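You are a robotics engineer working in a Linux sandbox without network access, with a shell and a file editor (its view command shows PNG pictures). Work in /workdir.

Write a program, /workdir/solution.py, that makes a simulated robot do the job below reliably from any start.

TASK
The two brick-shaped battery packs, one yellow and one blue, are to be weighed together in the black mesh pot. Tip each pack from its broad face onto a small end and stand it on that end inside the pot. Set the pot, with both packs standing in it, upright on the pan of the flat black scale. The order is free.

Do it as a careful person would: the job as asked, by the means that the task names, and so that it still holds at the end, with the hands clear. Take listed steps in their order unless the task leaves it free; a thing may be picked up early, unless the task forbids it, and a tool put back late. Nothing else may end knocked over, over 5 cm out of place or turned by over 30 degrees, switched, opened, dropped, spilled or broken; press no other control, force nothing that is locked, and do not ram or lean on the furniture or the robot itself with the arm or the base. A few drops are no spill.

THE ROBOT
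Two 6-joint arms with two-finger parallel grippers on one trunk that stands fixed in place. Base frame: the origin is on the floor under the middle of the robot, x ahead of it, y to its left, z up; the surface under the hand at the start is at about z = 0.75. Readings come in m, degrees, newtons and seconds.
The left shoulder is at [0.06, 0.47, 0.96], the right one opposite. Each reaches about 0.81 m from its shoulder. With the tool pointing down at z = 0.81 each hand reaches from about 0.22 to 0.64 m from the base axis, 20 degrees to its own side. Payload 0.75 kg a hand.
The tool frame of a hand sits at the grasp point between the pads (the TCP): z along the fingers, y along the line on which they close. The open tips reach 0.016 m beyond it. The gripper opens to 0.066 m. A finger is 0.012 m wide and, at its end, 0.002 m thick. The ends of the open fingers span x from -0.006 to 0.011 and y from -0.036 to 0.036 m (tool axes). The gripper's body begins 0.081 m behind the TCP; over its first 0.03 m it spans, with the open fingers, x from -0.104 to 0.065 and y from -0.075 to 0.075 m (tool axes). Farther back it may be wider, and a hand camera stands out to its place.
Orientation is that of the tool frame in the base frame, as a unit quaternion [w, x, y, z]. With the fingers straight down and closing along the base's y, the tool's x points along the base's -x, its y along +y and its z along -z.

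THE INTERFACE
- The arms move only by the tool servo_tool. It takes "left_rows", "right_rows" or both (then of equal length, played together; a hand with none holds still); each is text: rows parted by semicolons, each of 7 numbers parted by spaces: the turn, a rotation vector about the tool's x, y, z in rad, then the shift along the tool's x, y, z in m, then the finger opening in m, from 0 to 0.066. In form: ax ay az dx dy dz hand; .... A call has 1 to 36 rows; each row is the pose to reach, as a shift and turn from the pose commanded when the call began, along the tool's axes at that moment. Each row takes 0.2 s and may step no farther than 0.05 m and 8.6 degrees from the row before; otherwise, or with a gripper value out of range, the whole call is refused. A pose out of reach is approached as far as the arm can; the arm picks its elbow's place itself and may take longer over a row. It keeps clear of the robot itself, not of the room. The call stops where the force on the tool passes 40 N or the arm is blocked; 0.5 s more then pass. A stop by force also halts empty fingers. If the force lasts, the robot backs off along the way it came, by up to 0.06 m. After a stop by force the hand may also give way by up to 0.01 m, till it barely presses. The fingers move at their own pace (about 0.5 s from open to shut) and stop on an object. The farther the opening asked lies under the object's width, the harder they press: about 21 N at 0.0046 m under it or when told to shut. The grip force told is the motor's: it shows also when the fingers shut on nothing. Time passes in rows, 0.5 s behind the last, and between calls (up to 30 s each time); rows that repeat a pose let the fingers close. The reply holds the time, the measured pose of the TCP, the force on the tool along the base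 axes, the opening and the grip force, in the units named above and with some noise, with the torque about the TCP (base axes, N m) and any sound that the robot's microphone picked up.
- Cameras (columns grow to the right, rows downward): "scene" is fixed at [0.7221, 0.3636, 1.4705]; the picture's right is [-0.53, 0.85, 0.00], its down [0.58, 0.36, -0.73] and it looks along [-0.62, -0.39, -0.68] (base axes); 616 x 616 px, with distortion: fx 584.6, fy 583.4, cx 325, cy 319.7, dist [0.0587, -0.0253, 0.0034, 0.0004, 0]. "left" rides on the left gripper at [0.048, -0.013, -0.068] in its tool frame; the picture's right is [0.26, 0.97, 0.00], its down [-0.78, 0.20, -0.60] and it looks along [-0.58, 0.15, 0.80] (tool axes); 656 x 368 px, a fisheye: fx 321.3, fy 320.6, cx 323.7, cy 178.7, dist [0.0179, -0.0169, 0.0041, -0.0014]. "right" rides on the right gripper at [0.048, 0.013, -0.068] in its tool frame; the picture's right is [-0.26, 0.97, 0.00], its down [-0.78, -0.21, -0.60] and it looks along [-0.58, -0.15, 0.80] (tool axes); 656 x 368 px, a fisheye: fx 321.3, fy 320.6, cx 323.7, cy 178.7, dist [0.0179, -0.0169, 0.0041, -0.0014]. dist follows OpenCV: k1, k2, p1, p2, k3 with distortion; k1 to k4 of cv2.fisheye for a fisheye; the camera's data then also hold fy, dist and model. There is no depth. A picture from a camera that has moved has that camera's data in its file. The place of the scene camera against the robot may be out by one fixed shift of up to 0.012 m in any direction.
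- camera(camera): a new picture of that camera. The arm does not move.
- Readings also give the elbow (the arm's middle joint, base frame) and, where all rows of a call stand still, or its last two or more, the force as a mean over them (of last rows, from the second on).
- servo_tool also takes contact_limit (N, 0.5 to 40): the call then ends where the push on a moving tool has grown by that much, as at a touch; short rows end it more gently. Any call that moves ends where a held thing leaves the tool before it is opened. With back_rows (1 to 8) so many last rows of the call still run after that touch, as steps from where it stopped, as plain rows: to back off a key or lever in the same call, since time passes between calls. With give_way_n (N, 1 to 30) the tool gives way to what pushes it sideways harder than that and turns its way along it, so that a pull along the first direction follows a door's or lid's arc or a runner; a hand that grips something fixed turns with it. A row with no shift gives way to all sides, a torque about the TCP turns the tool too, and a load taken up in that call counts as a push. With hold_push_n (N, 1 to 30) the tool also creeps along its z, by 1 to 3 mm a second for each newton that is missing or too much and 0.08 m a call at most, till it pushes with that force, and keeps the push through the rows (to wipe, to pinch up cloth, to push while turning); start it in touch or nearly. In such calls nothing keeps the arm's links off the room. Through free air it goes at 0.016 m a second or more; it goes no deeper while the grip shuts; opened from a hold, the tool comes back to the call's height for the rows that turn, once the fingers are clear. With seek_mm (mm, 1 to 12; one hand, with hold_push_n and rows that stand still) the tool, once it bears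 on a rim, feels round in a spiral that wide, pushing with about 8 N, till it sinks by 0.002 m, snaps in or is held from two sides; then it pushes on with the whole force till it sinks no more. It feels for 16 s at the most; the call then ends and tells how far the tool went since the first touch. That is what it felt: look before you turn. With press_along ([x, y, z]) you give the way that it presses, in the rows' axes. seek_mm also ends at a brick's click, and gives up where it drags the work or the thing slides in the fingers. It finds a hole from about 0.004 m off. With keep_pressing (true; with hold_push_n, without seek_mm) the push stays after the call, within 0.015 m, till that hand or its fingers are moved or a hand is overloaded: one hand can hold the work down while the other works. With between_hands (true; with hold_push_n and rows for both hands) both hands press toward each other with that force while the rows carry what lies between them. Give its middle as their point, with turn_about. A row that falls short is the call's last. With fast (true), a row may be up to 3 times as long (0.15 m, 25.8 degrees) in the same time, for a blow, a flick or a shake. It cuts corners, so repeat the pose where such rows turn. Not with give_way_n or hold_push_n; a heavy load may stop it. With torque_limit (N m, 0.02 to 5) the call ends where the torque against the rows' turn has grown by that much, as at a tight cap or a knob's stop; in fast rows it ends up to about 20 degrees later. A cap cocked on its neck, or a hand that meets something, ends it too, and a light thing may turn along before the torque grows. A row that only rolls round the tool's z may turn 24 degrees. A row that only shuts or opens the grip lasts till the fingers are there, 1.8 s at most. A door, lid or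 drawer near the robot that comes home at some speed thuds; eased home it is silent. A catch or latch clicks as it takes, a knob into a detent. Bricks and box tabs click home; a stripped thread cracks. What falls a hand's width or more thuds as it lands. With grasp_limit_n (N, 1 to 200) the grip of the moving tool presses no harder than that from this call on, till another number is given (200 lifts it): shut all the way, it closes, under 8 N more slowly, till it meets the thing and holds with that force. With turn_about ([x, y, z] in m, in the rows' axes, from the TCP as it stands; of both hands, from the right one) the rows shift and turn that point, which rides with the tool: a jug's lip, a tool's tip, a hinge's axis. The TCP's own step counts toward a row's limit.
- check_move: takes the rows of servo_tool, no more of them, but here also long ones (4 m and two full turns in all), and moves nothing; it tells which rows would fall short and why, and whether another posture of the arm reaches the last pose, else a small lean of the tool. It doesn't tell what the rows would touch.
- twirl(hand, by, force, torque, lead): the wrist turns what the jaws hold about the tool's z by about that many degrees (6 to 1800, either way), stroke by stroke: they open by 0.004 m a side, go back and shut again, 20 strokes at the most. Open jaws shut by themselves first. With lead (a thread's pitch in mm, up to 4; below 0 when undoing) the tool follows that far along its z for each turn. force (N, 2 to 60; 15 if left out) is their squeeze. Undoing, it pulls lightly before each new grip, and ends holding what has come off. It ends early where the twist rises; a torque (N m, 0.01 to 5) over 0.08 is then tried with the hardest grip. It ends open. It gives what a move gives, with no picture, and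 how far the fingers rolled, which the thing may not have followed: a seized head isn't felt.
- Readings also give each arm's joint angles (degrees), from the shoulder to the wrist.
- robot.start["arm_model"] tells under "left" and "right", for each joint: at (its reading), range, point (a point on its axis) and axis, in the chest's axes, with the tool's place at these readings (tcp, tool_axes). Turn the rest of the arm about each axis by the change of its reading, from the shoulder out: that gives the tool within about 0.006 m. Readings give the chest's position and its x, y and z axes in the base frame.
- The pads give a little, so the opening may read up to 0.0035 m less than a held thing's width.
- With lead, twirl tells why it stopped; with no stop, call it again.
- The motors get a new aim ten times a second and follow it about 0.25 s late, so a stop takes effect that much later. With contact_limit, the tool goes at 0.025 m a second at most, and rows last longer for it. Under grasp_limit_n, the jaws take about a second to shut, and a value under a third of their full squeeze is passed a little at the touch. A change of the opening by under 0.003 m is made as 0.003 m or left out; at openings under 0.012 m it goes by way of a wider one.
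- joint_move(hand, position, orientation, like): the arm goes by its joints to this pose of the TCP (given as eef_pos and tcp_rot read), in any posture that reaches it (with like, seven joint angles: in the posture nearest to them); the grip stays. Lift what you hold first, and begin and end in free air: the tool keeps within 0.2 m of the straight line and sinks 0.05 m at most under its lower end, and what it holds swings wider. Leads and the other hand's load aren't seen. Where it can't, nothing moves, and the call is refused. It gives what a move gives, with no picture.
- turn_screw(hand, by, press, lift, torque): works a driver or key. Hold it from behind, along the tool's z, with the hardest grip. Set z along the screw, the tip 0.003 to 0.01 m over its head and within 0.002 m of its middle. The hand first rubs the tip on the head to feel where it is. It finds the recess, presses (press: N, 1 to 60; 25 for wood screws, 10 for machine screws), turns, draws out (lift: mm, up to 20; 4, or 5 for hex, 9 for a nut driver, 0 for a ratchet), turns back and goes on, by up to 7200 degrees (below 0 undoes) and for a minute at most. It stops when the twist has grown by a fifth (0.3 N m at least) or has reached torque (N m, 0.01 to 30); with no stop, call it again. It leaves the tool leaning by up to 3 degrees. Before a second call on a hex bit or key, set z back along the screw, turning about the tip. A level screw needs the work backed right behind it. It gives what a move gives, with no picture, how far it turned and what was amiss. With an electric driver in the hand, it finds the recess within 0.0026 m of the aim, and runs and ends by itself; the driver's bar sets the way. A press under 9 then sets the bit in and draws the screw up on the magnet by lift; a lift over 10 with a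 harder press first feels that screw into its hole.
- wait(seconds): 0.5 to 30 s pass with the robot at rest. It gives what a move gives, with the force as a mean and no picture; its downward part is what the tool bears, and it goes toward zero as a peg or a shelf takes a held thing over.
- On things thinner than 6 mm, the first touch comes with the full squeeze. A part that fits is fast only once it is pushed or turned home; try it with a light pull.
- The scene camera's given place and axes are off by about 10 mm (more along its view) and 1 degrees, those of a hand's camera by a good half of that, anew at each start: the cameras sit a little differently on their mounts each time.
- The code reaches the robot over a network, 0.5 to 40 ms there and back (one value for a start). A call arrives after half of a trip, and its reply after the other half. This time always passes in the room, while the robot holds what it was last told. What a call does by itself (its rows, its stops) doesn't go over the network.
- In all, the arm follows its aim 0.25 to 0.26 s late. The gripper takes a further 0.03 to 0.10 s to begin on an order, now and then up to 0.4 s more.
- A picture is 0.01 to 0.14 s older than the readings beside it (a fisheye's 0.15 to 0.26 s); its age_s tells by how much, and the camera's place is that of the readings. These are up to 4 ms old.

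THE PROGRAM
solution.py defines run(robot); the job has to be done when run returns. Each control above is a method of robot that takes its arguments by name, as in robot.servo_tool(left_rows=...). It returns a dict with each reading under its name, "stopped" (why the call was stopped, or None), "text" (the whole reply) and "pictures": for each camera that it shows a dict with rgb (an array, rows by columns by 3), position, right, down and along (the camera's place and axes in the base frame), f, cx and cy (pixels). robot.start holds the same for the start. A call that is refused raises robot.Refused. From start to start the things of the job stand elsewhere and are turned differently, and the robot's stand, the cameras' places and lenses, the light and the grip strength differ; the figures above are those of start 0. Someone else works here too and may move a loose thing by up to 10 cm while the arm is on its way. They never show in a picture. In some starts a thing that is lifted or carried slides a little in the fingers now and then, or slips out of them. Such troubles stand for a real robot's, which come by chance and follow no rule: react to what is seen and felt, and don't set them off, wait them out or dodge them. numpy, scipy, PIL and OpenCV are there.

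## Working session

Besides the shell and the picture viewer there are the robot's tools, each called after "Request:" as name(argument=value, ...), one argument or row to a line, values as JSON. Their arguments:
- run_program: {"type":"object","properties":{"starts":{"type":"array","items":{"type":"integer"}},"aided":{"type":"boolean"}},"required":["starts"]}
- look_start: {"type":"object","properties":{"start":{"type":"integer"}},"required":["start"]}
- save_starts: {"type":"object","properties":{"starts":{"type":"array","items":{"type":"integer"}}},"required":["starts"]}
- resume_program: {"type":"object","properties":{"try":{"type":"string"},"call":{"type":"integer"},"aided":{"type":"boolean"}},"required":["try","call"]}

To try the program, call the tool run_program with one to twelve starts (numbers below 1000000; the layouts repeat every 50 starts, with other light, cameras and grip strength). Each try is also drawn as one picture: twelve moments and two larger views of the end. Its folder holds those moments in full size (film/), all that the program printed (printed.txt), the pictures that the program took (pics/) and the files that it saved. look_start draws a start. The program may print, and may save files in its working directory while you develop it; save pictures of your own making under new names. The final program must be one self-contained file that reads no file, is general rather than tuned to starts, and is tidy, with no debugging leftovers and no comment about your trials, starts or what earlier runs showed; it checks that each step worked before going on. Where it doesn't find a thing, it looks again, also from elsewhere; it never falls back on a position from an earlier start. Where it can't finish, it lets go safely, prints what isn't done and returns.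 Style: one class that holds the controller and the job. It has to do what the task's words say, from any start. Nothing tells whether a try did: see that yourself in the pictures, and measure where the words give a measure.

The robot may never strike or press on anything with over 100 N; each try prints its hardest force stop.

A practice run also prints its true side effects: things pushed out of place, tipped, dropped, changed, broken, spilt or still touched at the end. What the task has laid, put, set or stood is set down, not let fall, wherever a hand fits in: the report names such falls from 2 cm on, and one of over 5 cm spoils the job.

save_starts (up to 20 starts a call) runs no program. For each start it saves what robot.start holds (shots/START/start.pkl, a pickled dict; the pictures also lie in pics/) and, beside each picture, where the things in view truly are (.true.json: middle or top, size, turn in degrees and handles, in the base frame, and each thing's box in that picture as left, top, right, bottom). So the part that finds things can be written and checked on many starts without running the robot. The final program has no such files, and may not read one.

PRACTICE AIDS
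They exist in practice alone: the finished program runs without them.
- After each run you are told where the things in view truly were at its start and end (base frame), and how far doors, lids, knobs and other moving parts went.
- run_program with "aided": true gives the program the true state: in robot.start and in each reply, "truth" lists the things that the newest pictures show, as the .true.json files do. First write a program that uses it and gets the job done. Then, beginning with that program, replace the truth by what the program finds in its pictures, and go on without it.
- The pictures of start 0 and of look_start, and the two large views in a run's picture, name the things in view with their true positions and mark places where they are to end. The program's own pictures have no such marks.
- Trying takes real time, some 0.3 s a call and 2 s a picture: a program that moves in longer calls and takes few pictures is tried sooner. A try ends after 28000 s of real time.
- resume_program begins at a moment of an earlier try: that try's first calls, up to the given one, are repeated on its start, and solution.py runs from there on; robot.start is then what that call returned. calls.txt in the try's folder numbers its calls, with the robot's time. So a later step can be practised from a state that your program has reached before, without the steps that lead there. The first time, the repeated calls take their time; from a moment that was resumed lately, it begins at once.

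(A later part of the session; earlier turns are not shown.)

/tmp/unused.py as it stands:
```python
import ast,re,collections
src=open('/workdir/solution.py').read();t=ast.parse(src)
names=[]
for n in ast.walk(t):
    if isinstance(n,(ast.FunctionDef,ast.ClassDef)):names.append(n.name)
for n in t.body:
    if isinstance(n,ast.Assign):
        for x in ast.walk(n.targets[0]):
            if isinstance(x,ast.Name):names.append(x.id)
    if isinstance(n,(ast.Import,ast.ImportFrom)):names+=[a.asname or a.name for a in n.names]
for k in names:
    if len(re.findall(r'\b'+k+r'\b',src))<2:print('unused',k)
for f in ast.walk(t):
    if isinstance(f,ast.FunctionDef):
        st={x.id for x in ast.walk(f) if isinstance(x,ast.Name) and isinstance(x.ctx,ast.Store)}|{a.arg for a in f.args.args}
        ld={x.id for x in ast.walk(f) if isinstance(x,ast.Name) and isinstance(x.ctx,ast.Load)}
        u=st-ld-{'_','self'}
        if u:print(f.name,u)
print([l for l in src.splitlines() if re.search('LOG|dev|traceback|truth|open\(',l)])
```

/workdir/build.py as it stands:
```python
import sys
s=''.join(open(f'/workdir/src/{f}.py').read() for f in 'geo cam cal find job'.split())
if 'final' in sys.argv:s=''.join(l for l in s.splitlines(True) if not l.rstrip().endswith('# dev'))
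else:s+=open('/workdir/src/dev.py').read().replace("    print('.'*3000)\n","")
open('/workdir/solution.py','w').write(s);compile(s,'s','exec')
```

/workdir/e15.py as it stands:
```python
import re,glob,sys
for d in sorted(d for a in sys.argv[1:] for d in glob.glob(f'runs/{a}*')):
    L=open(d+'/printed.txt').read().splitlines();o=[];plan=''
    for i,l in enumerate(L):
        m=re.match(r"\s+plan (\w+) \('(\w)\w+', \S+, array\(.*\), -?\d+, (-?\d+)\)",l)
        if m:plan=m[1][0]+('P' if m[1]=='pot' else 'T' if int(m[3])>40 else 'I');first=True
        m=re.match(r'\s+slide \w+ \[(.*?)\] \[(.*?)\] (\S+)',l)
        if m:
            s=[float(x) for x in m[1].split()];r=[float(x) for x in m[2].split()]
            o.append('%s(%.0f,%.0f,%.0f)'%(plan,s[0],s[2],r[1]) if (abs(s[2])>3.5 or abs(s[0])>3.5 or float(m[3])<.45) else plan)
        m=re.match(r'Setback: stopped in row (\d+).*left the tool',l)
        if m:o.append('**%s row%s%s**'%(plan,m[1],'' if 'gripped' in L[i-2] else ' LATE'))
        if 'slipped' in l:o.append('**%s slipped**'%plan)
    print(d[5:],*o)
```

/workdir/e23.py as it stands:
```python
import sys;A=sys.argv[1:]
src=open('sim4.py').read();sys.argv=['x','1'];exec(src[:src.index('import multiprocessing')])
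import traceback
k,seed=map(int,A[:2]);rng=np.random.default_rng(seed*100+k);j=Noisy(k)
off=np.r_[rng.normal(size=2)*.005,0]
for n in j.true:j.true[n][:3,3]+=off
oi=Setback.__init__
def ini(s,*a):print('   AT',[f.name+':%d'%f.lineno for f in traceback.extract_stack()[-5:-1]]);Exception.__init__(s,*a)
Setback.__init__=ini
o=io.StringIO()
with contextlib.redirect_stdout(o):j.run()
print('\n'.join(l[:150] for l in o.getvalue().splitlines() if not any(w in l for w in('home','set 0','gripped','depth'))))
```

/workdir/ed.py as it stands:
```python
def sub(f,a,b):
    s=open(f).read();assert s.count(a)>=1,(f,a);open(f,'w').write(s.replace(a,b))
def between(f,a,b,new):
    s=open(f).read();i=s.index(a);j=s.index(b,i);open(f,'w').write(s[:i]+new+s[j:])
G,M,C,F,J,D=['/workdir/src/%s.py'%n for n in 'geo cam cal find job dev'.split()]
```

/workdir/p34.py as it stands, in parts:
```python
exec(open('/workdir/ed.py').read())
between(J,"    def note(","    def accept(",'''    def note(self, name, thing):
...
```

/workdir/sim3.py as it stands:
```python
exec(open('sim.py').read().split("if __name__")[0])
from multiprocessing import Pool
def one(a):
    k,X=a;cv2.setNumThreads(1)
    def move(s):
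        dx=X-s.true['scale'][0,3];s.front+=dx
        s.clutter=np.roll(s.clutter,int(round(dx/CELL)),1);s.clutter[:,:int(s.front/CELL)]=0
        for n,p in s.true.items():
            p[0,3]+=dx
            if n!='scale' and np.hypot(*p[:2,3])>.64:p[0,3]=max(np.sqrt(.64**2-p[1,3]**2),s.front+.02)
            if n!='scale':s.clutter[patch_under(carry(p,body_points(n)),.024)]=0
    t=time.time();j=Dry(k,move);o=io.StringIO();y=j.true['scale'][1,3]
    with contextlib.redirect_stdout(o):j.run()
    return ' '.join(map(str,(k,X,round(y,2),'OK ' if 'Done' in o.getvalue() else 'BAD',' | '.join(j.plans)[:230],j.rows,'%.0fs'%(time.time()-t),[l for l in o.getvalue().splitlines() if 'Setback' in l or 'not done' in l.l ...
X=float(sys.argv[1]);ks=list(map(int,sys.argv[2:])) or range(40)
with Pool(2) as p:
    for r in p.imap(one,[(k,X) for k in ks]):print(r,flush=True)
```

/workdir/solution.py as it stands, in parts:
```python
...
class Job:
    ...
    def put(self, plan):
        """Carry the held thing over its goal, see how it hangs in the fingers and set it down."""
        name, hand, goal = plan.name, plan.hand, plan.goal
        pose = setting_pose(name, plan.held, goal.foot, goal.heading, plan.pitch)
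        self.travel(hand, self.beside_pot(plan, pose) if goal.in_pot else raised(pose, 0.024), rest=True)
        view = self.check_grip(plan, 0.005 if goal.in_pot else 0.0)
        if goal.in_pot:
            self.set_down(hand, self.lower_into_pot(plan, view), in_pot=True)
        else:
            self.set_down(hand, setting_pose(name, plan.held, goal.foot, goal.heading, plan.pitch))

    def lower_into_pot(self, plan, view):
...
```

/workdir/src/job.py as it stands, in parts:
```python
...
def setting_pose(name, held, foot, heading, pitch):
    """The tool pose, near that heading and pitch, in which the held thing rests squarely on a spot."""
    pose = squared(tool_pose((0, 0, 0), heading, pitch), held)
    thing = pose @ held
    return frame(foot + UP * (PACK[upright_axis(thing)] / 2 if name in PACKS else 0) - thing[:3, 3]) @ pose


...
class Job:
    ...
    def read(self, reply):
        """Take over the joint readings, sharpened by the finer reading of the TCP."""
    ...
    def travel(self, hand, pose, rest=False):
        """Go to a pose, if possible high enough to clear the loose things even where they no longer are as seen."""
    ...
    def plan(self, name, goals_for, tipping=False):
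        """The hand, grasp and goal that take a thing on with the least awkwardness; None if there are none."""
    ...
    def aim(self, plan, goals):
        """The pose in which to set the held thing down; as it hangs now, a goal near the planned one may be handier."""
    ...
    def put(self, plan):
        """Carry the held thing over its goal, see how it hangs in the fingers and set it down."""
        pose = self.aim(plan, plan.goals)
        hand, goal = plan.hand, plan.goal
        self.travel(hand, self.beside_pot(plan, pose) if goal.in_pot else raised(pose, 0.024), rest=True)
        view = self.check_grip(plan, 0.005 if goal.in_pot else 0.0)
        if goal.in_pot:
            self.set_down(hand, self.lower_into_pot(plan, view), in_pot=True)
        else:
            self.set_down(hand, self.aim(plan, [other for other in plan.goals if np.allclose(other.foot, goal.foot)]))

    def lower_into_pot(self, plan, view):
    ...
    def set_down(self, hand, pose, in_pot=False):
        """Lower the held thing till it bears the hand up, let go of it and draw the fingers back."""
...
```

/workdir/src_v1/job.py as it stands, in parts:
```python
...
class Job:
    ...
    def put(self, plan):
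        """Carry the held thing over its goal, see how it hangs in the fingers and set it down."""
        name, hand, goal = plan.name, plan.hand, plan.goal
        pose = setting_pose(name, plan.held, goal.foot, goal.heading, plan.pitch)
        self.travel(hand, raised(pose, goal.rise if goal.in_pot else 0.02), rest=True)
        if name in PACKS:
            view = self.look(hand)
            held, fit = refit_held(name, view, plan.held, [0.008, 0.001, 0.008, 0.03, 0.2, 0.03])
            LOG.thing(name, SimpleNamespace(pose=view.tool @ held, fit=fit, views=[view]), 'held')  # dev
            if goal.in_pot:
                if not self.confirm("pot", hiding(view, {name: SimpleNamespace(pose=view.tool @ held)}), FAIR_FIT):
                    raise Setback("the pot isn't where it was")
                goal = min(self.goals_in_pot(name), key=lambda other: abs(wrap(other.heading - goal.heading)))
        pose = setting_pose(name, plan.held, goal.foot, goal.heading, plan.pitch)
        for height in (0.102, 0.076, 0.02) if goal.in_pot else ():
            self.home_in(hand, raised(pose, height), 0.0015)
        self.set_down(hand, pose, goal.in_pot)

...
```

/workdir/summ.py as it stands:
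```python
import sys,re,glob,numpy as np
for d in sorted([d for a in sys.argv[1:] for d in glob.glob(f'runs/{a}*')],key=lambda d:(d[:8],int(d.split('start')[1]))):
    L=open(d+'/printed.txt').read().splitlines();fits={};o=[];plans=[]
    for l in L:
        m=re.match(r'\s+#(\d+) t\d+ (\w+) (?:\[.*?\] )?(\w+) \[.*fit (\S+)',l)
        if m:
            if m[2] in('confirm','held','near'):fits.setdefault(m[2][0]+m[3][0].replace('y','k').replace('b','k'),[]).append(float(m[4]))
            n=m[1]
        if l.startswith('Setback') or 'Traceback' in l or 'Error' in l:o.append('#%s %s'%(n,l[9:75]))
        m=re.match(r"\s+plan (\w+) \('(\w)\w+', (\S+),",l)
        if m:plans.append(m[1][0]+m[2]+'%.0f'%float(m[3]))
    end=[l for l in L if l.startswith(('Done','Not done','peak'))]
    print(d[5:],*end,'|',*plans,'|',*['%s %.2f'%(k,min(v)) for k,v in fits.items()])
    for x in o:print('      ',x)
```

```bash
cd /workdir && export OPENBLAS_NUM_THREADS=1 && (time python sim3.py 0.45 > o1.txt 2>&1; python sim3.py 0.5 > o2.txt 2>&1); grep -c OK o1.txt o2.txt; grep -h "BAD\|Setback" o1.txt o2.txt | cut -c1-330
```

```text
o1.txt:40
o2.txt:39
27 0.5 -0.17 BAD pot:l 6.7(439,9) | pot:r 3.6(449,-529) 250 5s ['Setback: there is no way to take the blue on', 'Setback: there is no way to take the blue on', 'Setback: there is no way to take the blue on']
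real	2m6.345s
user	4m7.692s
sys	0m0.330s
```

```bash
cd /workdir && export OPENBLAS_NUM_THREADS=1 && sed -i "s/('home','set 0'/('  home ','set 0'/" e23.py && python e23.py 14 19 | head; cat lib.py | head -20; mv src src_new && cp -r src_bak_ctx5 src && python sim3.py 0.5 27; rm -r src; cp -r src_bak_ctx6 src;  python sim3.py 0.5 27; rm -r src; mv src_new src
```

```text
   plan pot ('left', 2.49, array([ 0.42, -0.07,  0.77]), 340, 20)
   AT ['set_down:10', 'set_down:725', 'home_in:209', 'line:204']
Setback: a pose is out of reach
   plan pot ('left', 2.5, array([ 0.42, -0.07,  0.77]), 340, 20)
   plan blue ('left', 4.21, array([0.32, 0.07, 0.75]), 200, 60)
   plan blue ('right', 2.84, array([ 0.4 , -0.05,  0.77]), -41, -15)
   plan yellow ('right', 1.94, array([ 0.39, -0.25,  0.75]), 140, 68)
   plan yellow ('right', 1.03, array([ 0.42, -0.08,  0.77]), 128, -15)
Done.
import pickle,sys,time,glob,os
for f in os.environ.get('PARTS','geo cam cal find').split(): exec(open(f'/workdir/src/{f}.py').read())
np.set_printoptions(precision=2,suppress=True,linewidth=200)
def load(run):
    S,L=pickle.load(open(run+'/log.pkl','rb'));arms={h:read_arm(S,h) for h in HANDS};V=[]
    for l in L:
        if l['kind']=='cam' and l['c']!='scene':
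            a=arms[l['c']];a.angles=l['q'] if 'q' in l else np.radians(l['r'][l['c']+'_joint angles'])[JOINTS];a.width=l['r'][l['c']+'_gripper_width']
            v=make_view(l['c'],a,l['pic']);v.truth=l['truth'];V.append(v)
    return arms,V
def truth(V,name):
    for v in V:
        for t in v.truth or []:
            if t['name']==name and 'centre' in t:return t

def draw(v,pose,outline,col=(255,0,0),zoom=2,size=200):
    u=project(v,carry(pose,outline)).reshape(-1,2);c=(u.min(0)+u.max(0))/2;zoom=min(6,size*.8/np.ptp(u,axis=0).max());M=np.array([[zoom,0,size/2-c[0]*zoom],[0,zoom,size/2-c[1]*zoom]])
    im=cv2.warpAffine(np.uint8((v.rgb/255)**.7*255),M,(size,size),flags=cv2.INTER_CUBIC)
    for p in u:cv2.circle(im,np.int32(np.round(M@[*p,1])).tolist(),1,col,-1)
    return im
27 0.5 -0.17 BAD pot:l 6.7(439,9) | pot:r 3.6(449,-529) 250 5s ['Setback: there is no way to take the blue on', 'Setback: there is no way to take the blue on', 'Setback: there is no way to take the blue on']
27 0.5 -0.17 BAD pot:l 6.7(439,9) | pot:r 3.6(449,-529) 250 5s ['Setback: there is no way to take the blue on', 'Setback: there is no way to take the blue on', 'Setback: there is no way to take the blue on']
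```

```bash
cd /workdir && python - <<'EOF'
exec(open('/workdir/ed.py').read())
sub(J,"""            self.set_down(hand, self.aim(plan, [other for other in plan.goals if np.allclose(other.foot, goal.foot)]))
""","""            self.set_down(hand, setting_pose(name, plan.held, goal.foot, goal.heading, plan.pitch))
""")
sub(J,"""        hand, goal = plan.hand, plan.goal
        self.travel(hand, self.beside_pot""","""        name, hand, goal = plan.name, plan.hand, plan.goal
        self.travel(hand, self.beside_pot""")
EOF
diff -r src src_bak_ctx6; python build.py
```

```text
diff -r src/job.py src_bak_ctx6/job.py
525c525
<         heights, roomy = self.heights(name), self.heights(name, 0.024)
---
>         heights = self.heights(name)
531c531
<                 return min(self.grasp_cost(taker, grasp, roomy) for grasp in grasps(name, pose, lying))
---
>                 return min(self.grasp_cost(taker, grasp, heights) for grasp in grasps(name, pose, lying))
```

Request:
run_program(
  starts=[264,314,364,280,253,257],
  aided=true,
)

```text
start 264: the program ran to its end; ended at 423 s after 205 calls; force stops 0; side effects: none; picture: runs/036_start264/film.png
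truly, at the start (base frame, m): yellow battery pack middle [0.298, -0.255, 0.76], turned 57.0 degrees; pen pot top [0.456, 0.163, 0.754], turned 89.0 degrees; blue battery pack middle [0.276, 0.231, 0.76], turned -160.0 degrees; pen pot middle [0.456, 0.163, 0.799], turned 89.0 degrees; parts scale pan top [0.418, -0.07, 0.768], turned -90.0 degrees; parts scale tare button middle [0.314, -0.125, 0.769], slid to -0.0 (shut 0.0, open 0.002); parts scale middle [0.4, -0.07, 0.759], turned -90.0 degrees; brushless motor middle [0.549, 0.218, 0.762], turned -70.0 degrees; brushless motor middle [0.562, 0.169, 0.762], turned -25.0 degrees; brushless motor middle [0.599, 0.216, 0.762], turned 60.0 degrees; orange propeller middle [0.555, 0.075, 0.753], turned -62.0 degrees; brushless motor middle [0.581, 0.124, 0.762], turned -170.0 degrees; orange propeller middle [0.573, 0.027, 0.753], turned 13.0 degrees; usb stick middle [0.643, 0.045, 0.754], turned -75.0 degrees; steel parts dish middle [0.688, 0.15, 0.771], turned -90.0 degrees; insulating tape middle [0.682, 0.325, 0.759], turned -90.0 degrees
truly, at the end (base frame, m): yellow battery pack middle [0.432, -0.079, 0.807], turned 128.0 degrees; pen pot top [0.419, -0.07, 0.772], turned 23.0 degrees; blue battery pack middle [0.407, -0.058, 0.807], turned -52.0 degrees; pen pot middle [0.419, -0.07, 0.817], turned 23.0 degrees; parts scale pan top [0.418, -0.07, 0.768], turned -90.0 degrees; drone frame middle [0.415, 0.737, 0.78], turned -90.0 degrees; parts scale tare button middle [0.314, -0.125, 0.769], slid to -0.0 (shut 0.0, open 0.002); brushless motor middle [0.549, 0.218, 0.762], turned -70.0 degrees; brushless motor middle [0.562, 0.169, 0.762], turned -25.0 degrees
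truly, parts that move: parts scale tare button slides from 0 (shut) to 2 (open) mm: -0 at the start, -0 to -0 on the way, -0 at the end; printer door turns from 0 (shut) to 115 (open) degrees: 0 at the start, 0 to 0 on the way, 0 at the end; throttle dial turns from 0 (shut) to 180 (open) degrees: 0 at the start, 0 to 0 on the way, 0 at the end; keypad point key slides from 0 (shut) to 1 (open) mm: -0 at the start, -0 to -0 on the way, -0 at the end; keypad enter key slides from 0 (shut) to 1 (open) mm: -0 at the start, -0 to -0 on the way, -0 at the end; keypad zero key slides from 0 (shut) to 1 (open) mm: -0 at the start, -0 to -0 on the way, -0 at the end; right arrow key slides from 0 (shut) to 1 (open) mm: -0 at the start, -0 to -0 on the way, -0 at the end; mouse menu button slides from 0 (shut) to 1 (open) mm: -0 at the start, -0 to -0 on the way, -0 at the end
                                                                                                                                                                                                                                                                                                                                                                                                                                                                                                                                                                                                                                                                                                                                                                                                                                                                                                                                                                                                                                                                                                                                                                                                                                                                                                                                                                                                                                                                                                                                                                              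                                                                                                                                                                                                                                                                                                                                                                                                                                                                                                                                                                                                                                                                                                                                                                                                                                                                                                                                                                                                                    .

start 314: the program ran to its end; ended at 426 s after 199 calls; force stops 0; side effects: none; picture: runs/036_start314/film.png
truly, at the start (base frame, m): yellow battery pack middle [0.298, -0.255, 0.76], turned 57.0 degrees; pen pot top [0.456, 0.163, 0.754], turned 89.0 degrees; blue battery pack middle [0.276, 0.231, 0.76], turned -160.0 degrees; pen pot middle [0.456, 0.163, 0.799], turned 89.0 degrees; parts scale pan top [0.418, -0.07, 0.768], turned -90.0 degrees; brushless motor middle [0.549, 0.218, 0.762], turned -70.0 degrees; brushless motor middle [0.562, 0.169, 0.762], turned -25.0 degrees; parts scale tare button middle [0.314, -0.125, 0.769], slid to -0.0 (shut 0.0, open 0.002); brushless motor middle [0.599, 0.216, 0.762], turned 60.0 degrees; orange propeller middle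 [0.555, 0.075, 0.753], turned -62.0 degrees; parts scale middle [0.4, -0.07, 0.759], turned -90.0 degrees; brushless motor middle [0.581, 0.124, 0.762], turned -170.0 degrees; orange propeller middle [0.573, 0.027, 0.753], turned 13.0 degrees; usb stick middle [0.643, 0.045, 0.754], turned -75.0 degrees; steel parts dish middle [0.688, 0.15, 0.771], turned -90.0 degrees; insulating tape middle [0.682, 0.325, 0.759], turned -90.0 degrees
truly, at the end (base frame, m): yellow battery pack middle [0.433, -0.081, 0.807], turned 154.0 degrees; pen pot top [0.42, -0.069, 0.772], turned 42.0 degrees; blue battery pack middle [0.408, -0.058, 0.807], turned -26.0 degrees; pen pot middle [0.42, -0.069, 0.817], turned 42.0 degrees; parts scale pan top [0.418, -0.07, 0.768], turned -90.0 degrees; parts scale tare button middle [0.314, -0.125, 0.769], slid to -0.0 (shut 0.0, open 0.002); brushless motor middle [0.549, 0.218, 0.762], turned -70.0 degrees; brushless motor middle [0.562, 0.169, 0.762], turned -25.0 degrees
truly, parts that move: parts scale tare button slides from 0 (shut) to 2 (open) mm: -0 at the start, -0 to -0 on the way, -0 at the end; printer door turns from 0 (shut) to 115 (open) degrees: 0 at the start, 0 to 0 on the way, 0 at the end; throttle dial turns from 0 (shut) to 180 (open) degrees: 0 at the start, 0 to 0 on the way, 0 at the end; keypad point key slides from 0 (shut) to 1 (open) mm: -0 at the start, -0 to -0 on the way, -0 at the end; keypad enter key slides from 0 (shut) to 1 (open) mm: -0 at the start, -0 to -0 on the way, -0 at the end; keypad zero key slides from 0 (shut) to 1 (open) mm: -0 at the start, -0 to -0 on the way, -0 at the end; right arrow key slides from 0 (shut) to 1 (open) mm: -0 at the start, -0 to -0 on the way, -0 at the end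; keypad two key slides from 0 (shut) to 1 (open) mm: -0 at the start, -0 to -0 on the way, -0 at the end
                                                                                                                                                                                                                                                                                                                                                                                                                                                                                                                                                                                                                                                                                                                                                                                                                                                                                                                                                                                                                                                                                                                                                                                                                                                                                                                                                                                                                                                                                                                                                                                                                                                                                                                                                                                                                                                                                                                                                                                                                                                                                                                                                                                                                                                                                                                                                                                      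                                                                                                                                                                                                            .

start 364: the program ran to its end; ended at 435 s after 210 calls; force stops 0; side effects: none; picture: runs/036_start364/film.png
truly, at the start (base frame, m): yellow battery pack middle [0.298, -0.255, 0.76], turned 57.0 degrees; pen pot top [0.456, 0.163, 0.754], turned 89.0 degrees; blue battery pack middle [0.276, 0.231, 0.76], turned -160.0 degrees; pen pot middle [0.456, 0.163, 0.799], turned 89.0 degrees; parts scale pan top [0.418, -0.07, 0.768], turned -90.0 degrees; parts scale tare button middle [0.314, -0.125, 0.769], slid to -0.0 (shut 0.0, open 0.002); parts scale middle [0.4, -0.07, 0.759], turned -90.0 degrees; brushless motor middle [0.549, 0.218, 0.762], turned -70.0 degrees; brushless motor middle [0.562, 0.169, 0.762], turned -25.0 degrees; orange propeller middle [0.555, 0.075, 0.753], turned -62.0 degrees; brushless motor middle [0.581, 0.124, 0.762], turned -170.0 degrees; brushless motor middle [0.599, 0.216, 0.762], turned 60.0 degrees; orange propeller middle [0.573, 0.027, 0.753], turned 13.0 degrees; usb stick middle [0.643, 0.045, 0.754], turned -75.0 degrees
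truly, at the end (base frame, m): yellow battery pack middle [0.431, -0.076, 0.807], turned 121.0 degrees; pen pot top [0.416, -0.065, 0.772], turned 18.0 degrees; blue battery pack middle [0.403, -0.054, 0.807], turned -59.0 degrees; pen pot middle [0.416, -0.065, 0.817], turned 18.0 degrees; parts scale pan top [0.418, -0.07, 0.768], turned -90.0 degrees; parts scale tare button middle [0.314, -0.125, 0.769], slid to -0.0 (shut 0.0, open 0.002); brushless motor middle [0.549, 0.218, 0.762], turned -70.0 degrees; brushless motor middle [0.562, 0.169, 0.762], turned -25.0 degrees
truly, parts that move: parts scale tare button slides from 0 (shut) to 2 (open) mm: -0 at the start, -0 to -0 on the way, -0 at the end; printer door turns from 0 (shut) to 115 (open) degrees: 0 at the start, 0 to 0 on the way, 0 at the end; throttle dial turns from 0 (shut) to 180 (open) degrees: 0 at the start, 0 to 0 on the way, 0 at the end; keypad point key slides from 0 (shut) to 1 (open) mm: -0 at the start, -0 to -0 on the way, -0 at the end; keypad enter key slides from 0 (shut) to 1 (open) mm: -0 at the start, -0 to -0 on the way, -0 at the end; keypad zero key slides from 0 (shut) to 1 (open) mm: -0 at the start, -0 to -0 on the way, -0 at the end; right arrow key slides from 0 (shut) to 1 (open) mm: -0 at the start, -0 to -0 on the way, -0 at the end; mouse menu button slides from 0 (shut) to 1 (open) mm: -0 at the start, -0 to -0 on the way, -0 at the end
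                                                                                                                                                                                                                                                                                                                                                                                                                                                                                                                                                                                                                                                                                                                                                                                                                                                                                                                                                                                                                                                                                                                                                                                                                                                                                                                                                                                                                                                                                                                                                                                                                                                                                                                                                                                                                                                                                                                                                                                                                                                                                                                                                                                                                                                                                                                                                                                                                                                                                                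                                                                                                  .

start 280: the program ran to its end; ended at 610 s after 302 calls; force stops 0; side effects: none; picture: runs/036_start280/film.png
truly, at the start (base frame, m): yellow battery pack middle [0.58, -0.26, 0.76], turned 52.0 degrees; pen pot top [0.551, 0.225, 0.754], turned -25.0 degrees; blue battery pack middle [0.38, 0.278, 0.76], turned 92.0 degrees; pen pot middle [0.551, 0.225, 0.799], turned -25.0 degrees; parts scale pan top [0.518, -0.07, 0.768], turned -90.0 degrees; brushless motor middle [0.649, 0.218, 0.762], turned -70.0 degrees; brushless motor middle [0.662, 0.169, 0.762], turned -25.0 degrees; parts scale middle [0.5, -0.07, 0.759], turned -90.0 degrees
truly, at the end (base frame, m): yellow battery pack middle [0.538, -0.066, 0.807], turned -130.0 degrees; pen pot top [0.521, -0.072, 0.772], turned -63.0 degrees; blue battery pack middle [0.502, -0.078, 0.807], turned -130.0 degrees; pen pot middle [0.521, -0.072, 0.817], turned -63.0 degrees; parts scale pan top [0.518, -0.07, 0.768], turned -90.0 degrees; parts scale tare button middle [0.414, -0.125, 0.769], slid to -0.0 (shut 0.0, open 0.002)
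truly, parts that move: parts scale tare button slides from 0 (shut) to 2 (open) mm: -0 at the start, -0 to -0 on the way, -0 at the end; printer door turns from 0 (shut) to 115 (open) degrees: 0 at the start, 0 to 0 on the way, 0 at the end; throttle dial turns from 0 (shut) to 180 (open) degrees: 0 at the start, 0 to 0 on the way, 0 at the end; keypad point key slides from 0 (shut) to 1 (open) mm: -0 at the start, -0 to -0 on the way, -0 at the end; keypad enter key slides from 0 (shut) to 1 (open) mm: -0 at the start, -0 to -0 on the way, -0 at the end; keypad zero key slides from 0 (shut) to 1 (open) mm: -0 at the start, -0 to -0 on the way, -0 at the end; keypad three key slides from 0 (shut) to 1 (open) mm: -0 at the start, -0 to -0 on the way, -0 at the end; right arrow key slides from 0 (shut) to 1 (open) mm: -0 at the start, -0 to -0 on the way, -0 at the end
                                                                                                                                                                                                                                                                                                                                                                                                                                                                                                                                                                                                                                                                                                                                                                                                                                                                                                                                                                                                                                                                                                                                                                                                                                                                                                                                                                                                                                                                                                                                                                               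                                                                                                                                                                                                                                                                                                                                                                                                                                                                                                                                                                                                                                                                                                                                                                                                                                                                                                                                                                                                                   .

start 253: the program ran to its end; ended at 435 s after 216 calls; force stops 0; side effects: none; picture: runs/036_start253/film.png
truly, at the start (base frame, m): yellow battery pack middle [0.479, -0.293, 0.76], turned -116.0 degrees; pen pot top [0.412, 0.107, 0.754], turned 176.0 degrees; blue battery pack middle [0.305, 0.344, 0.76], turned -66.0 degrees; pen pot middle [0.412, 0.107, 0.799], turned 176.0 degrees; parts scale pan top [0.418, -0.12, 0.768], turned -90.0 degrees; parts scale tare button middle [0.314, -0.175, 0.769], slid to -0.0 (shut 0.0, open 0.002); parts scale middle [0.4, -0.12, 0.759], turned -90.0 degrees; brushless motor middle [0.549, 0.168, 0.762], turned -70.0 degrees; brushless motor middle [0.562, 0.119, 0.762], turned -25.0 degrees; orange propeller middle [0.573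, -0.023, 0.753], turned 13.0 degrees; orange propeller middle [0.555, 0.025, 0.753], turned -62.0 degrees; brushless motor middle [0.581, 0.074, 0.762], turned -170.0 degrees; brushless motor middle [0.599, 0.166, 0.762], turned 60.0 degrees; usb stick middle [0.643, -0.005, 0.754], turned -75.0 degrees
truly, at the end (base frame, m): yellow battery pack middle [0.41, -0.104, 0.807], turned 30.0 degrees; blue battery pack middle [0.435, -0.13, 0.807], turned -150.0 degrees; pen pot middle [0.421, -0.12, 0.817], turned 116.0 degrees; vented cover middle [0.419, 0.67, 0.796], turned -90.0 degrees; parts scale tare button middle [0.314, -0.175, 0.769], slid to -0.0 (shut 0.0, open 0.002); drone frame middle [0.415, 0.687, 0.78], turned -90.0 degrees; parts scale middle [0.4, -0.12, 0.759], turned -90.0 degrees; brushless motor middle [0.549, 0.168, 0.762], turned -70.0 degrees; wireless mouse middle [0.664, 0.357, 0.765], turned -87.0 degrees
truly, parts that move: parts scale tare button slides from 0 (shut) to 2 (open) mm: -0 at the start, -0 to -0 on the way, -0 at the end; keypad enter key slides from 0 (shut) to 1 (open) mm: -0 at the start, -0 to -0 on the way, -0 at the end; mouse menu button slides from 0 (shut) to 1 (open) mm: -0 at the start, -0 to -0 on the way, -0 at the end; throttle dial turns from 0 (shut) to 180 (open) degrees: 0 at the start, 0 to 0 on the way, 0 at the end; printer door turns from 0 (shut) to 115 (open) degrees: 0 at the start, 0 to 0 on the way, 0 at the end; keypad point key slides from 0 (shut) to 1 (open) mm: -0 at the start, -0 to -0 on the way, -0 at the end; keypad zero key slides from 0 (shut) to 1 (open) mm: -0 at the start, -0 to -0 on the way, -0 at the end; right arrow key slides from 0 (shut) to 1 (open) mm: -0 at the start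, -0 to -0 on the way, -0 at the end
                                                                                                                                                                                                                                                                                                                                                                                                                                                                                                                                                                                                                                                                                                                                                                                                                                                                                                                                                                                                                                                                                                                                                                                                                                                                                                                                                                                                                                                                                                                                                                                                                                                                                                                                                                                                                                                                                                                                                                                                                                                                                                                                                                                                                                                                                                                                                                                                                                                           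                                                                                                                                       .

start 257: the program ran to its end; ended at 481 s after 241 calls; force stops 0; side effects: none; picture: runs/036_start257/film.png
truly, at the start (base frame, m): yellow battery pack middle [0.311, -0.424, 0.76], turned -114.0 degrees; pen pot top [0.424, 0.006, 0.754], turned 26.0 degrees; blue battery pack middle [0.295, 0.112, 0.76], turned -61.0 degrees; pen pot middle [0.424, 0.006, 0.799], turned 26.0 degrees; parts scale pan top [0.418, -0.17, 0.768], turned -90.0 degrees; parts scale tare button middle [0.314, -0.225, 0.769], slid to -0.0 (shut 0.0, open 0.002); parts scale middle [0.4, -0.17, 0.759], turned -90.0 degrees; brushless motor middle [0.562, 0.069, 0.762], turned -25.0 degrees; brushless motor middle [0.549, 0.118, 0.762], turned -70.0 degrees; orange propeller middle [0.555, -0.025, 0.753], turned -62.0 degrees; brushless motor middle [0.581, 0.024, 0.762], turned -170.0 degrees; orange propeller middle [0.573, -0.073, 0.753], turned 13.0 degrees; brushless motor middle [0.599, 0.116, 0.762], turned 60.0 degrees; usb stick middle [0.643, -0.055, 0.754], turned -75.0 degrees; steel parts dish middle [0.688, 0.05, 0.771], turned -90.0 degrees
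truly, at the end (base frame, m): yellow battery pack middle [0.41, -0.155, 0.807], turned -64.0 degrees; pen pot top [0.419, -0.17, 0.772], turned 18.0 degrees; blue battery pack middle [0.431, -0.183, 0.807], turned 116.0 degrees; pen pot middle [0.419, -0.17, 0.817], turned 18.0 degrees; parts scale pan top [0.418, -0.17, 0.768], turned -90.0 degrees; parts scale tare button middle [0.314, -0.225, 0.769], slid to -0.0 (shut 0.0, open 0.002); parts scale middle [0.4, -0.17, 0.759], turned -90.0 degrees
truly, parts that move: parts scale tare button slides from 0 (shut) to 2 (open) mm: -0 at the start, -0 to -0 on the way, -0 at the end; keypad point key slides from 0 (shut) to 1 (open) mm: -0 at the start, -0 to -0 on the way, -0 at the end; keypad enter key slides from 0 (shut) to 1 (open) mm: -0 at the start, -0 to -0 on the way, -0 at the end; keypad three key slides from 0 (shut) to 1 (open) mm: -0 at the start, -0 to -0 on the way, -0 at the end; mouse menu button slides from 0 (shut) to 1 (open) mm: -0 at the start, -0 to -0 on the way, -0 at the end; throttle dial turns from 0 (shut) to 180 (open) degrees: 0 at the start, 0 to 0 on the way, 0 at the end; printer door turns from 0 (shut) to 115 (open) degrees: 0 at the start, 0 to 0 on the way, 0 at the end; keypad zero key slides from 0 (shut) to 1 (open) mm: -0 at the start, -0 to -0 on the way, -0 at the end
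                                                                                                                                                                                                                                                                                                                                                                                                                                                                                                                                                                                                                                                                                                                                                                                                                                                                                                                                                                                                                                                                                                                                                                                                                                                                                                                                                                                                                                                                                                                                                                                                                                                                                                                                                                                                                                                                                                                                                                                                                                                                                                                                                                                                                                                                                                                                                                                                                                                                                                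                                                                                                  .
```

```bash
cd /workdir && python summ.py 036 | cut -c1-220; python e15.py 036; grep -h reaim runs/036*/printed.txt
```

```text
036_start253 Done. peak MB 365 | pr4 pl5 pl2 bl2 br0 yr1 yr0 | cp 0.20 hp 0.41 cs 0.45 ck 0.52 hk 0.56
       #88 the pot isn't where it was
036_start257 Done. peak MB 370 | pr1 bl1 bl1 br0 yr2 yr0 yr1 yr0 | cp 0.56 hp 0.60 cs 0.45 ck 0.32 hk 0.58
       #108 stopped in row 5 (left hand): the held thing left the tool; the co
       #188 stopped in row 7 (right hand): the held thing left the tool; the c
036_start264 Done. peak MB 367 | pl3 pl3 bl4 br3 yr2 yr1 | cp 0.37 hp 0.43 cs 0.48 ck 0.60 hk 0.55
       #87 the pot has been moved
036_start280 Done. peak MB 384 | pl9 pr5 pl9 pr5 bl4 br2 yr1 yr1 yr1 pr1 | cp 0.31 hp 0.51 ck 0.47 hk 0.64 cs 0.40
       #106 the pot has been moved
036_start314 Done. peak MB 373 | pl3 bl4 br3 yr2 yr1 | cp 0.58 hp 0.56 cs 0.52 ck 0.60 hk 0.53
036_start364 Done. peak MB 368 | pl3 pl3 bl4 br3 yr2 yr1 | cp 0.42 hp 0.46 cs 0.51 ck 0.61 hk 0.53
       #89 the pot has been moved
036_start253 pP(0,16,13) pP(-1,10,11) bT bT bI bI yT yT yI yI
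036_start257 pP(0,10,0) pP **bT row5** bT bT bI bI yT yT **yI row7** yT yT yI yI
036_start264 pP(-6,8,-0) pP(-7,9,-4) bT bT bI bI yT yT yI yI
036_start280 pP pP pP pP pP(-10,4,1) pP bT bT bI bI yI yI yT yT yI yI pP(-4,0,-0) pP
036_start314 pP(-4,3,-1) pP bT bT bI bI yT yT yI yI
036_start364 pP(-8,-1,-0) pP(-1,4,0) bT bT bI bI yT yT yI yI
```

View /workdir/runs/036_start364/film.png

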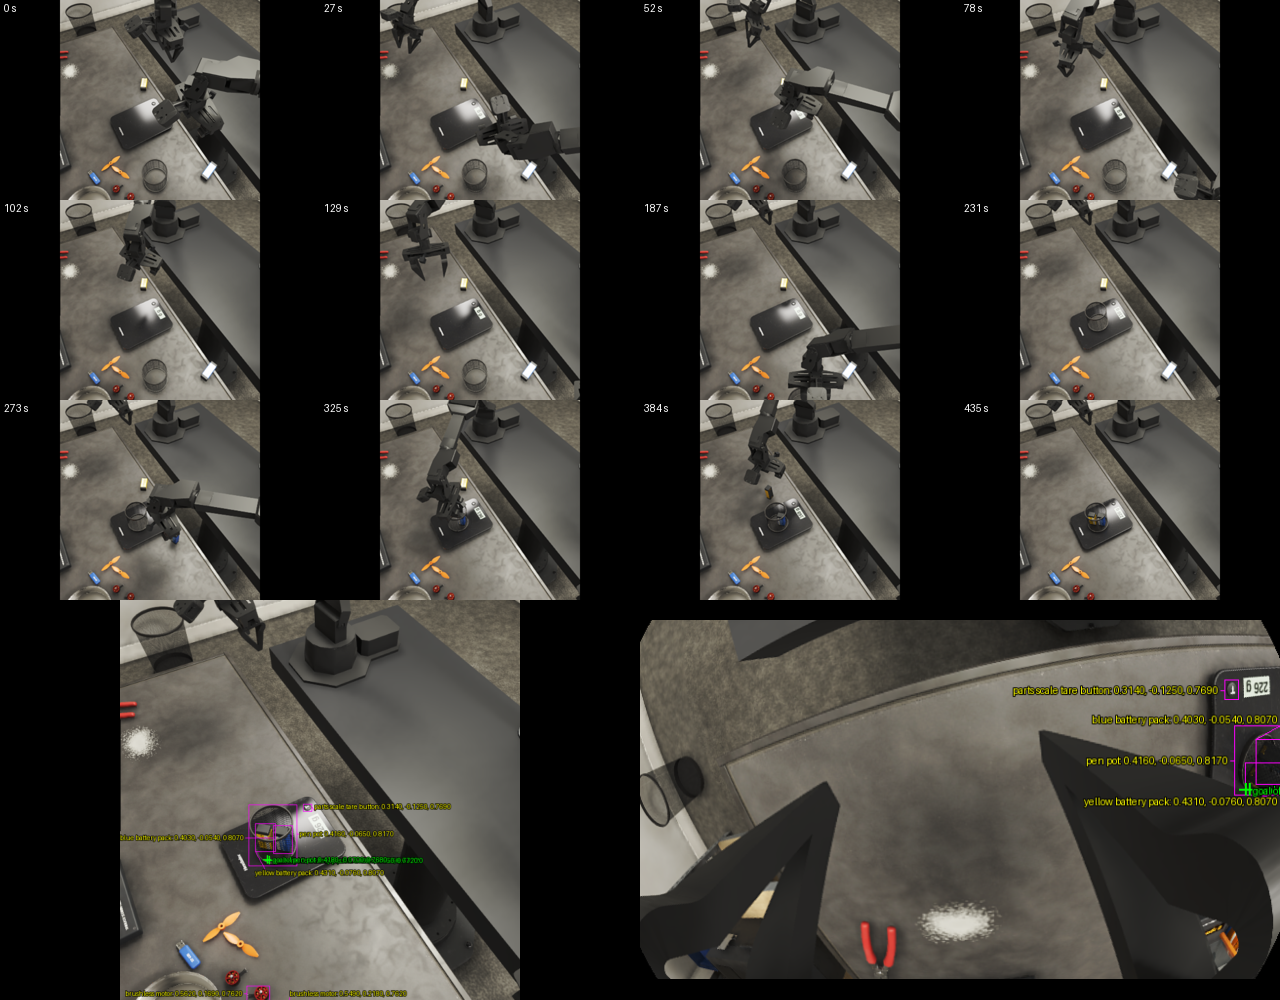

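```bash
cd /workdir && python build.py final && python /tmp/unused.py; awk 'length>120' solution.py | wc -l; grep -n "dev\b\|LOG\|truth\|open(\|pickle\|traceback" solution.py; grep -n "print(" solution.py; wc -l solution.py; md5sum solution.py; sed -n 1,260p solution.py
```

```text
unused __init__
[]
0
1522:                print("Setback:", setback)
1533:                print("Setback:", setback)
1538:        print("Done." if done else "Not done: " + ("; ".join(open_points) or "the result could not be checked") + ".")
1542 solution.py
88b248532f093eed9239792363d06be2  solution.py
"""Stands two battery packs on end in a mesh pot, on the pan of a scale.

The hand cameras first survey the work top; those pictures calibrate the arms, and outlines fitted to them give the
poses of the scale, the pot and the packs. Then one step at a time is planned from where the things are: the pot goes
onto the pan, each pack is tipped onto a small end, taken again by its top and stood in the pot. Where the pan is too
far away to reach down into the pot there, the pot is filled nearer by and carried over last. Whatever has been handled
is looked at again before the next step, so a thing that was moved or has slipped is found and taken up anew.
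"""
import functools
import itertools
from copy import copy
from types import SimpleNamespace

import cv2
import numpy as np
from scipy.ndimage import maximum_filter1d, uniform_filter1d
from scipy.optimize import least_squares
from scipy.spatial.transform import Rotation

HANDS = ("left", "right")
PACKS = ("blue", "yellow")
THINGS = ("scale", "pot", *PACKS)
JOINTS = [0, 1, 3, 4, 5, 6]
DEG = np.pi / 180
UP = np.array([0.0, 0.0, 1.0])
OPEN = 0.066
TABLE = 0.75
SCALE = np.array([0.22, 0.17, 0.018])
POT_RADIUS, POT_HEIGHT, POT_FLOOR, POT_BAND = 0.04, 0.098, 0.004, 0.09
POT_RINGS = [(0.038, 0.0965), (0.0407, 0.0965), (0.038, 0.004), (0.0407, 0.0045)]
PACK = np.array([0.07, 0.026, 0.02])
# Half the size of a pack's coloured sleeve, and of its black body within the rounded edges.
SLEEVE, CAPS = np.array([0.0273, 0.0129, 0.0094]), np.array([0.0345, 0.0123, 0.0092])
SLEEVE_STROKES = 40
BOX = np.array([[1, 1, 0], [-1, 1, 0], [-1, -1, 0], [1, -1, 0], [1, 1, 0]])
FACES = np.array([[0, 1, 0], [0, 0, 1], [0, -1, 0], [0, 0, -1], [1, 0, 0], [-1, 0, 0]])
BROAD_FACES = (1, 3)
# How a pack is turned when its length, its width or its thickness is upright.
RESTS = [np.eye(4)[order] for order in ([1, 2, 0, 3], [2, 0, 1, 3], [0, 1, 2, 3])]
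TIP = 0.016
PADS = np.array([0.004, 0.0, TIP])
CAMERA = np.array([0.048, 0.0, -0.068])
# A finger's cross section: distance from the tip, least and greatest x, inner and outer face.
FINGER = np.array([[0, -1, 9, 0, 1], [50, -19, 18, 4.5, 25], [64, -26, 28, 6, 27], [92, -26, 28, 7, 27]]) / 1000
# Points on the gripper's body: the finger rails, and the housings on either side of them.
GRIPPER = np.concatenate([list(itertools.product(*spans)) for spans in (
    ((-0.028, 0.028), np.linspace(-0.076, 0.076, 7), (-0.081, -0.115)),
    ((0.045, 0.066), np.linspace(-0.04, 0.04, 4), (-0.078, -0.115)),
    ((-0.055, -0.08, -0.11), (-0.025, 0, 0.025), (-0.094, -0.12)))])
# Poses from which the left hand looks over the middle and over its own side of the work top
# (x, y, z, heading, pitch); the right one mirrors them.
INNER = [(0.30, 0.20, 1.00, 0, -20), (0.44, 0.22, 0.97, -150, -15), (0.36, 0.06, 0.92, -150, -14),
         (0.42, 0.20, 0.95, -90, 10), (0.34, 0.08, 0.93, -100, 50), (0.40, 0.05, 0.93, -60, 25),
         (0.32, 0.17, 0.94, -40, -15), (0.33, 0.05, 0.97, -20, 10), (0.28, 0.00, 0.93, 0, 0),
         (0.24, 0.00, 0.99, 0, 15), (0.35, 0.02, 0.92, 30, -10), (0.42, 0.12, 0.93, 0, 40),
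         (0.44, 0.18, 0.97, 100, -15), (0.34, 0.17, 0.95, 30, 0)]
OUTER = [(0.28, 0.36, 1.00, 0, -20), (0.30, 0.40, 0.93, -50, 0), (0.45, 0.38, 0.97, -110, -10),
         (0.44, 0.40, 0.92, -140, -25), (0.48, 0.42, 0.93, -30, 35), (0.48, 0.42, 1.05, -20, 10),
         (0.45, 0.38, 0.93, 0, -20), (0.30, 0.38, 0.92, 0, -28), (0.40, 0.40, 0.92, 50, -25),
         (0.38, 0.38, 0.95, 100, -5), (0.38, 0.40, 0.95, 10, 30), (0.40, 0.42, 1.08, 0, -10),
         (0.28, 0.44, 0.95, -30, -20), (0.28, 0.44, 0.99, 0, -10)]
# What is added to those poses in a first tour and in later ones, so that these look from elsewhere.
DETOURS = [(0, 0, 0, 0, 0), (0.03, 0, 0.03, 20, 0), (0, 0, 0.05, -20, 5)]
CELL, MAP_SHAPE = 0.004, (400, 200)
FAINT_FIT, FAIR_FIT, GOOD_FIT, SURE_FIT = 0.35, 0.45, 0.55, 0.62


def turn(vector):
    """Rotation matrix of a rotation vector."""
    return cv2.Rodrigues(np.asarray(vector, float))[0]


def turn_vector(matrix):
    return Rotation.from_matrix(matrix).as_rotvec()


def frame(position=(0, 0, 0), rotation=np.eye(3)):
    pose = np.eye(4)
    pose[:3, :3], pose[:3, 3] = rotation, position
    return pose


def inverse(pose):
    return frame(-pose[:3, :3].T @ pose[:3, 3], pose[:3, :3].T)


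def carry(pose, points):
    """Points given in a frame, expressed in that frame's parent."""
    return np.asarray(points, float) @ pose[:3, :3].T + pose[:3, 3]


def wrap(angle):
    return (angle + np.pi) % (2 * np.pi) - np.pi


def tool_pose(position, heading, pitch=0.0, roll=0.0):
    """The hand camera looks toward the heading; a positive pitch swings the fingertips that way."""
    rotation = Rotation.from_euler("ZYX", [heading, -pitch, roll]).as_matrix()
    return frame(position, rotation @ np.diag([-1.0, 1.0, -1.0]))


def heading_of(direction):
    return np.arctan2(direction[1], direction[0])


def level(heading):
    return np.array([np.cos(heading), np.sin(heading), 0.0])


def apart(a, b):
    """The level distance between two poses."""
    return np.linalg.norm(a[:2, 3] - b[:2, 3])


def raised(pose, height):
    return frame(UP * height) @ pose


# ---------------------------------------------------------------- the arm's geometry

def forward(arm, angles):
    """TCP pose, Jacobian and joint places for the given joint angles."""
    rotation, shift = np.eye(3), np.zeros(3)
    places, axes = np.empty((6, 3)), np.empty((6, 3))
    for i in range(6):
        places[i], axes[i] = rotation @ arm.points[i] + shift, rotation @ arm.axes[i]
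        rotation = rotation @ turn(arm.axes[i] * (angles[i] - arm.home[i]))
        shift = places[i] - rotation @ arm.points[i]
    pose, places = frame(shift + arm.shift, rotation) @ arm.tool, places + arm.shift
    return pose, np.vstack([np.cross(axes, pose[:3, 3] - places).T, axes.T]), places


def pose_error(goal, pose):
    return np.r_[goal[:3, 3] - pose[:3, 3], turn_vector(goal[:3, :3] @ pose[:3, :3].T)]


def mismatch(a, b):
    """How far two poses are apart, in radians, with 15 mm counting as 0.3."""
    return np.linalg.norm(pose_error(a, b) * [20, 20, 20, 1, 1, 1])


def swing(axis, a, b):
    """The angle about an axis that takes one direction to another."""
    return np.arctan2(np.linalg.det([axis, a, b]), a @ b - (a @ axis) * (b @ axis))


def reach(arm, goal):
    """Joint angles that put the TCP at a pose, with the elbow up and the wrist well bent; None if there are none."""
    axes, (_, shoulder, elbow, _, wrist, _) = arm.axes, arm.points
    target = carry(goal @ inverse(arm.tool), wrist) - shoulder - arm.shift
    upper, fore = elbow - shoulder, wrist - elbow
    cosine = (target @ target - upper @ upper - fore @ fore) / 2 / np.sqrt((upper @ upper) * (fore @ fore))
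    if not -0.85 < cosine < 0.96:
        return None
    change = np.zeros(6)
    change[0] = swing(axes[0], upper + fore, target)
    change[2] = np.arccos(cosine) - swing(axes[2], upper, fore)
    waist, bend = turn(axes[0] * change[0]), turn(axes[2] * change[2])
    change[1] = swing(axes[1], upper + bend @ fore, target @ waist)
    rest = (waist @ turn(axes[1] * change[1]) @ bend).T @ goal[:3, :3] @ arm.tool[:3, :3].T
    change[4] = np.arccos(np.clip(axes[3] @ rest @ axes[5], -1, 1)) - swing(axes[4], axes[3], axes[5])
    nod = turn(axes[4] * change[4])
    change[3] = swing(axes[3], nod @ axes[5], rest @ axes[5])
    change[5] = swing(axes[5], axes[4], (turn(axes[3] * change[3]) @ nod).T @ rest @ axes[4])
    angles = wrap(arm.home + change)
    read = angles - arm.offsets
    inside = (read > arm.limits[:, 0] + 3 * DEG).all() and (read < arm.limits[:, 1] - 3 * DEG).all()
    return angles if inside and angles[4] > 16 * DEG else None


def strain(angles):
    """How awkward a posture is: stretched, folded, or with the wrist near straight or near its stops.

    The last of the elbow's stretch is kept in reserve, for corrections on the way.
    """
    if angles is None or angles[2] < 37 * DEG:
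        return np.inf
    _, _, elbow, forearm, wrist, roll = np.abs(angles) / DEG
    excess = np.array([(65 - elbow) / 25, (elbow - 125) / 15, (forearm - 120) / 30,
                       (45 - wrist) / 15, (wrist - 105) / 10, (roll - 140) / 15])
    return (np.maximum(excess, 0) ** 2).sum()


def unbroken(path):
    """Whether every posture of a path is there, with no jump from one to the next."""
    return all(angles is not None for angles in path) and np.abs(np.diff(path, axis=0)).max() < 40 * DEG


def straight(arm, start, goal):
    """Joint angles along the straight line from a posture to a pose, or None."""
    pose = forward(arm, start)[0]
    error = pose_error(goal, pose)
    shares = np.linspace(0, 1, 2 + int(np.linalg.norm(error[:3]) / 0.01))[1:]
    path = [start] + [reach(arm, frame(pose[:3, 3] + error[:3] * share, turn(error[3:] * share) @ pose[:3, :3]))
                      for share in shares]
    return np.array(path) if unbroken(path) else None


def moved_to(arm, angles, position):
    """Joint angles that have the TCP at a position while the wrist's joints stay as they are."""
    angles = angles.copy()
    for _ in range(3):
        pose, jacobian, _ = forward(arm, angles)
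        angles[:3] += np.linalg.solve(jacobian[:3, :3], position - pose[:3, 3]).clip(-0.3, 0.3)
    return angles


def sweep(arm, start, end):
    """Joint angles that take the TCP straight from one posture to another while the wrist turns evenly."""
    a, b = forward(arm, start)[0][:3, 3], forward(arm, end)[0][:3, 3]
    shares = np.linspace(0, 1, 2 + int(max(np.linalg.norm(b - a) / 0.012, np.abs(end - start).max() / 0.08)))
    return np.array([moved_to(arm, start + (end - start) * share, a + (b - a) * share) for share in shares])


def friction(angles):
    """How far each joint trails its aim, going down and going up; the shoulder also sags when it is stretched."""
    band = np.outer([-1, 1], [0.08, 0.55, 0.3, 0.18, 0.2, 0.1]) * DEG
    band[0, 1] -= 0.4 * DEG + 0.024 * angles[1]
    return band


def paced(arm, path, step, rows=2):
    """Cut a path into rows that start and end gently and are no longer than the step."""
    poses = [forward(arm, angles)[0] for angles in path]
    moves = np.array([pose_error(b, a) for a, b in zip(poses, poses[1:])])
    effort = np.max([np.linalg.norm(moves[:, :3], axis=1) / step, np.linalg.norm(moves[:, 3:], axis=1) / (6 * DEG),
                     np.abs(np.diff(path, axis=0)).max(1) / (8 * DEG)], axis=0)
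    effort = np.r_[0, np.cumsum(effort + 1e-9)]
    ramp = np.arange(1.0, max(rows, int(effort[-1]) + 3) + 1)
    speed = np.minimum(np.minimum(ramp, ramp[::-1]), 3)
    return np.transpose([np.interp(np.cumsum(speed) / speed.sum() * effort[-1], effort, joint) for joint in path.T])


def camera_pose(picture):
    axes = np.transpose([picture["right"], picture["down"], picture["along"]])
    return frame(picture["position"], Rotation.from_matrix(axes).as_matrix())


def read_arm(start, hand):
    """An arm's geometry in the base frame, with its state and a calibration that is still blank."""
    model = start["arm_model"][hand]
    chest = frame(start["chest position"], Rotation.from_matrix(np.transpose(start["chest axes"])).as_matrix())
    axes = np.array(model["axis"])[JOINTS] @ chest[:3, :3].T
    tool = frame(model["tcp"], Rotation.from_matrix(np.transpose(model["tool_axes"])).as_matrix())
    home = np.radians(model["at"])[JOINTS]
    seat = inverse(chest @ tool) @ camera_pose(start["pictures"][hand])
    return SimpleNamespace(
        home=home, limits=np.radians(model["range"])[JOINTS], tool=chest @ tool,
        points=carry(chest, np.array(model["point"])[JOINTS]), axes=axes / np.linalg.norm(axes, axis=1)[:, None],
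        aim=home.copy(), angles=home.copy(), scaled=np.zeros(15), offsets=np.zeros(6), shift=np.zeros(3),
        seat=seat, mount=seat, opening=OPEN, width=OPEN, load=None)


# ---------------------------------------------------------------- cameras

def make_view(hand, arm, picture):
    """A hand camera's picture, with its lens and with the posture that it was taken in."""
    view = SimpleNamespace(
        hand=hand, rgb=picture["rgb"], angles=arm.angles.copy(), opening=arm.width,
        layers=colour_layers(picture["rgb"]), slopes={},/tmp/unused.py:19: SyntaxWarning: invalid escape sequence '\('
  print([l for l in src.splitlines() if re.search('LOG|dev|traceback|truth|open\(',l)])
```

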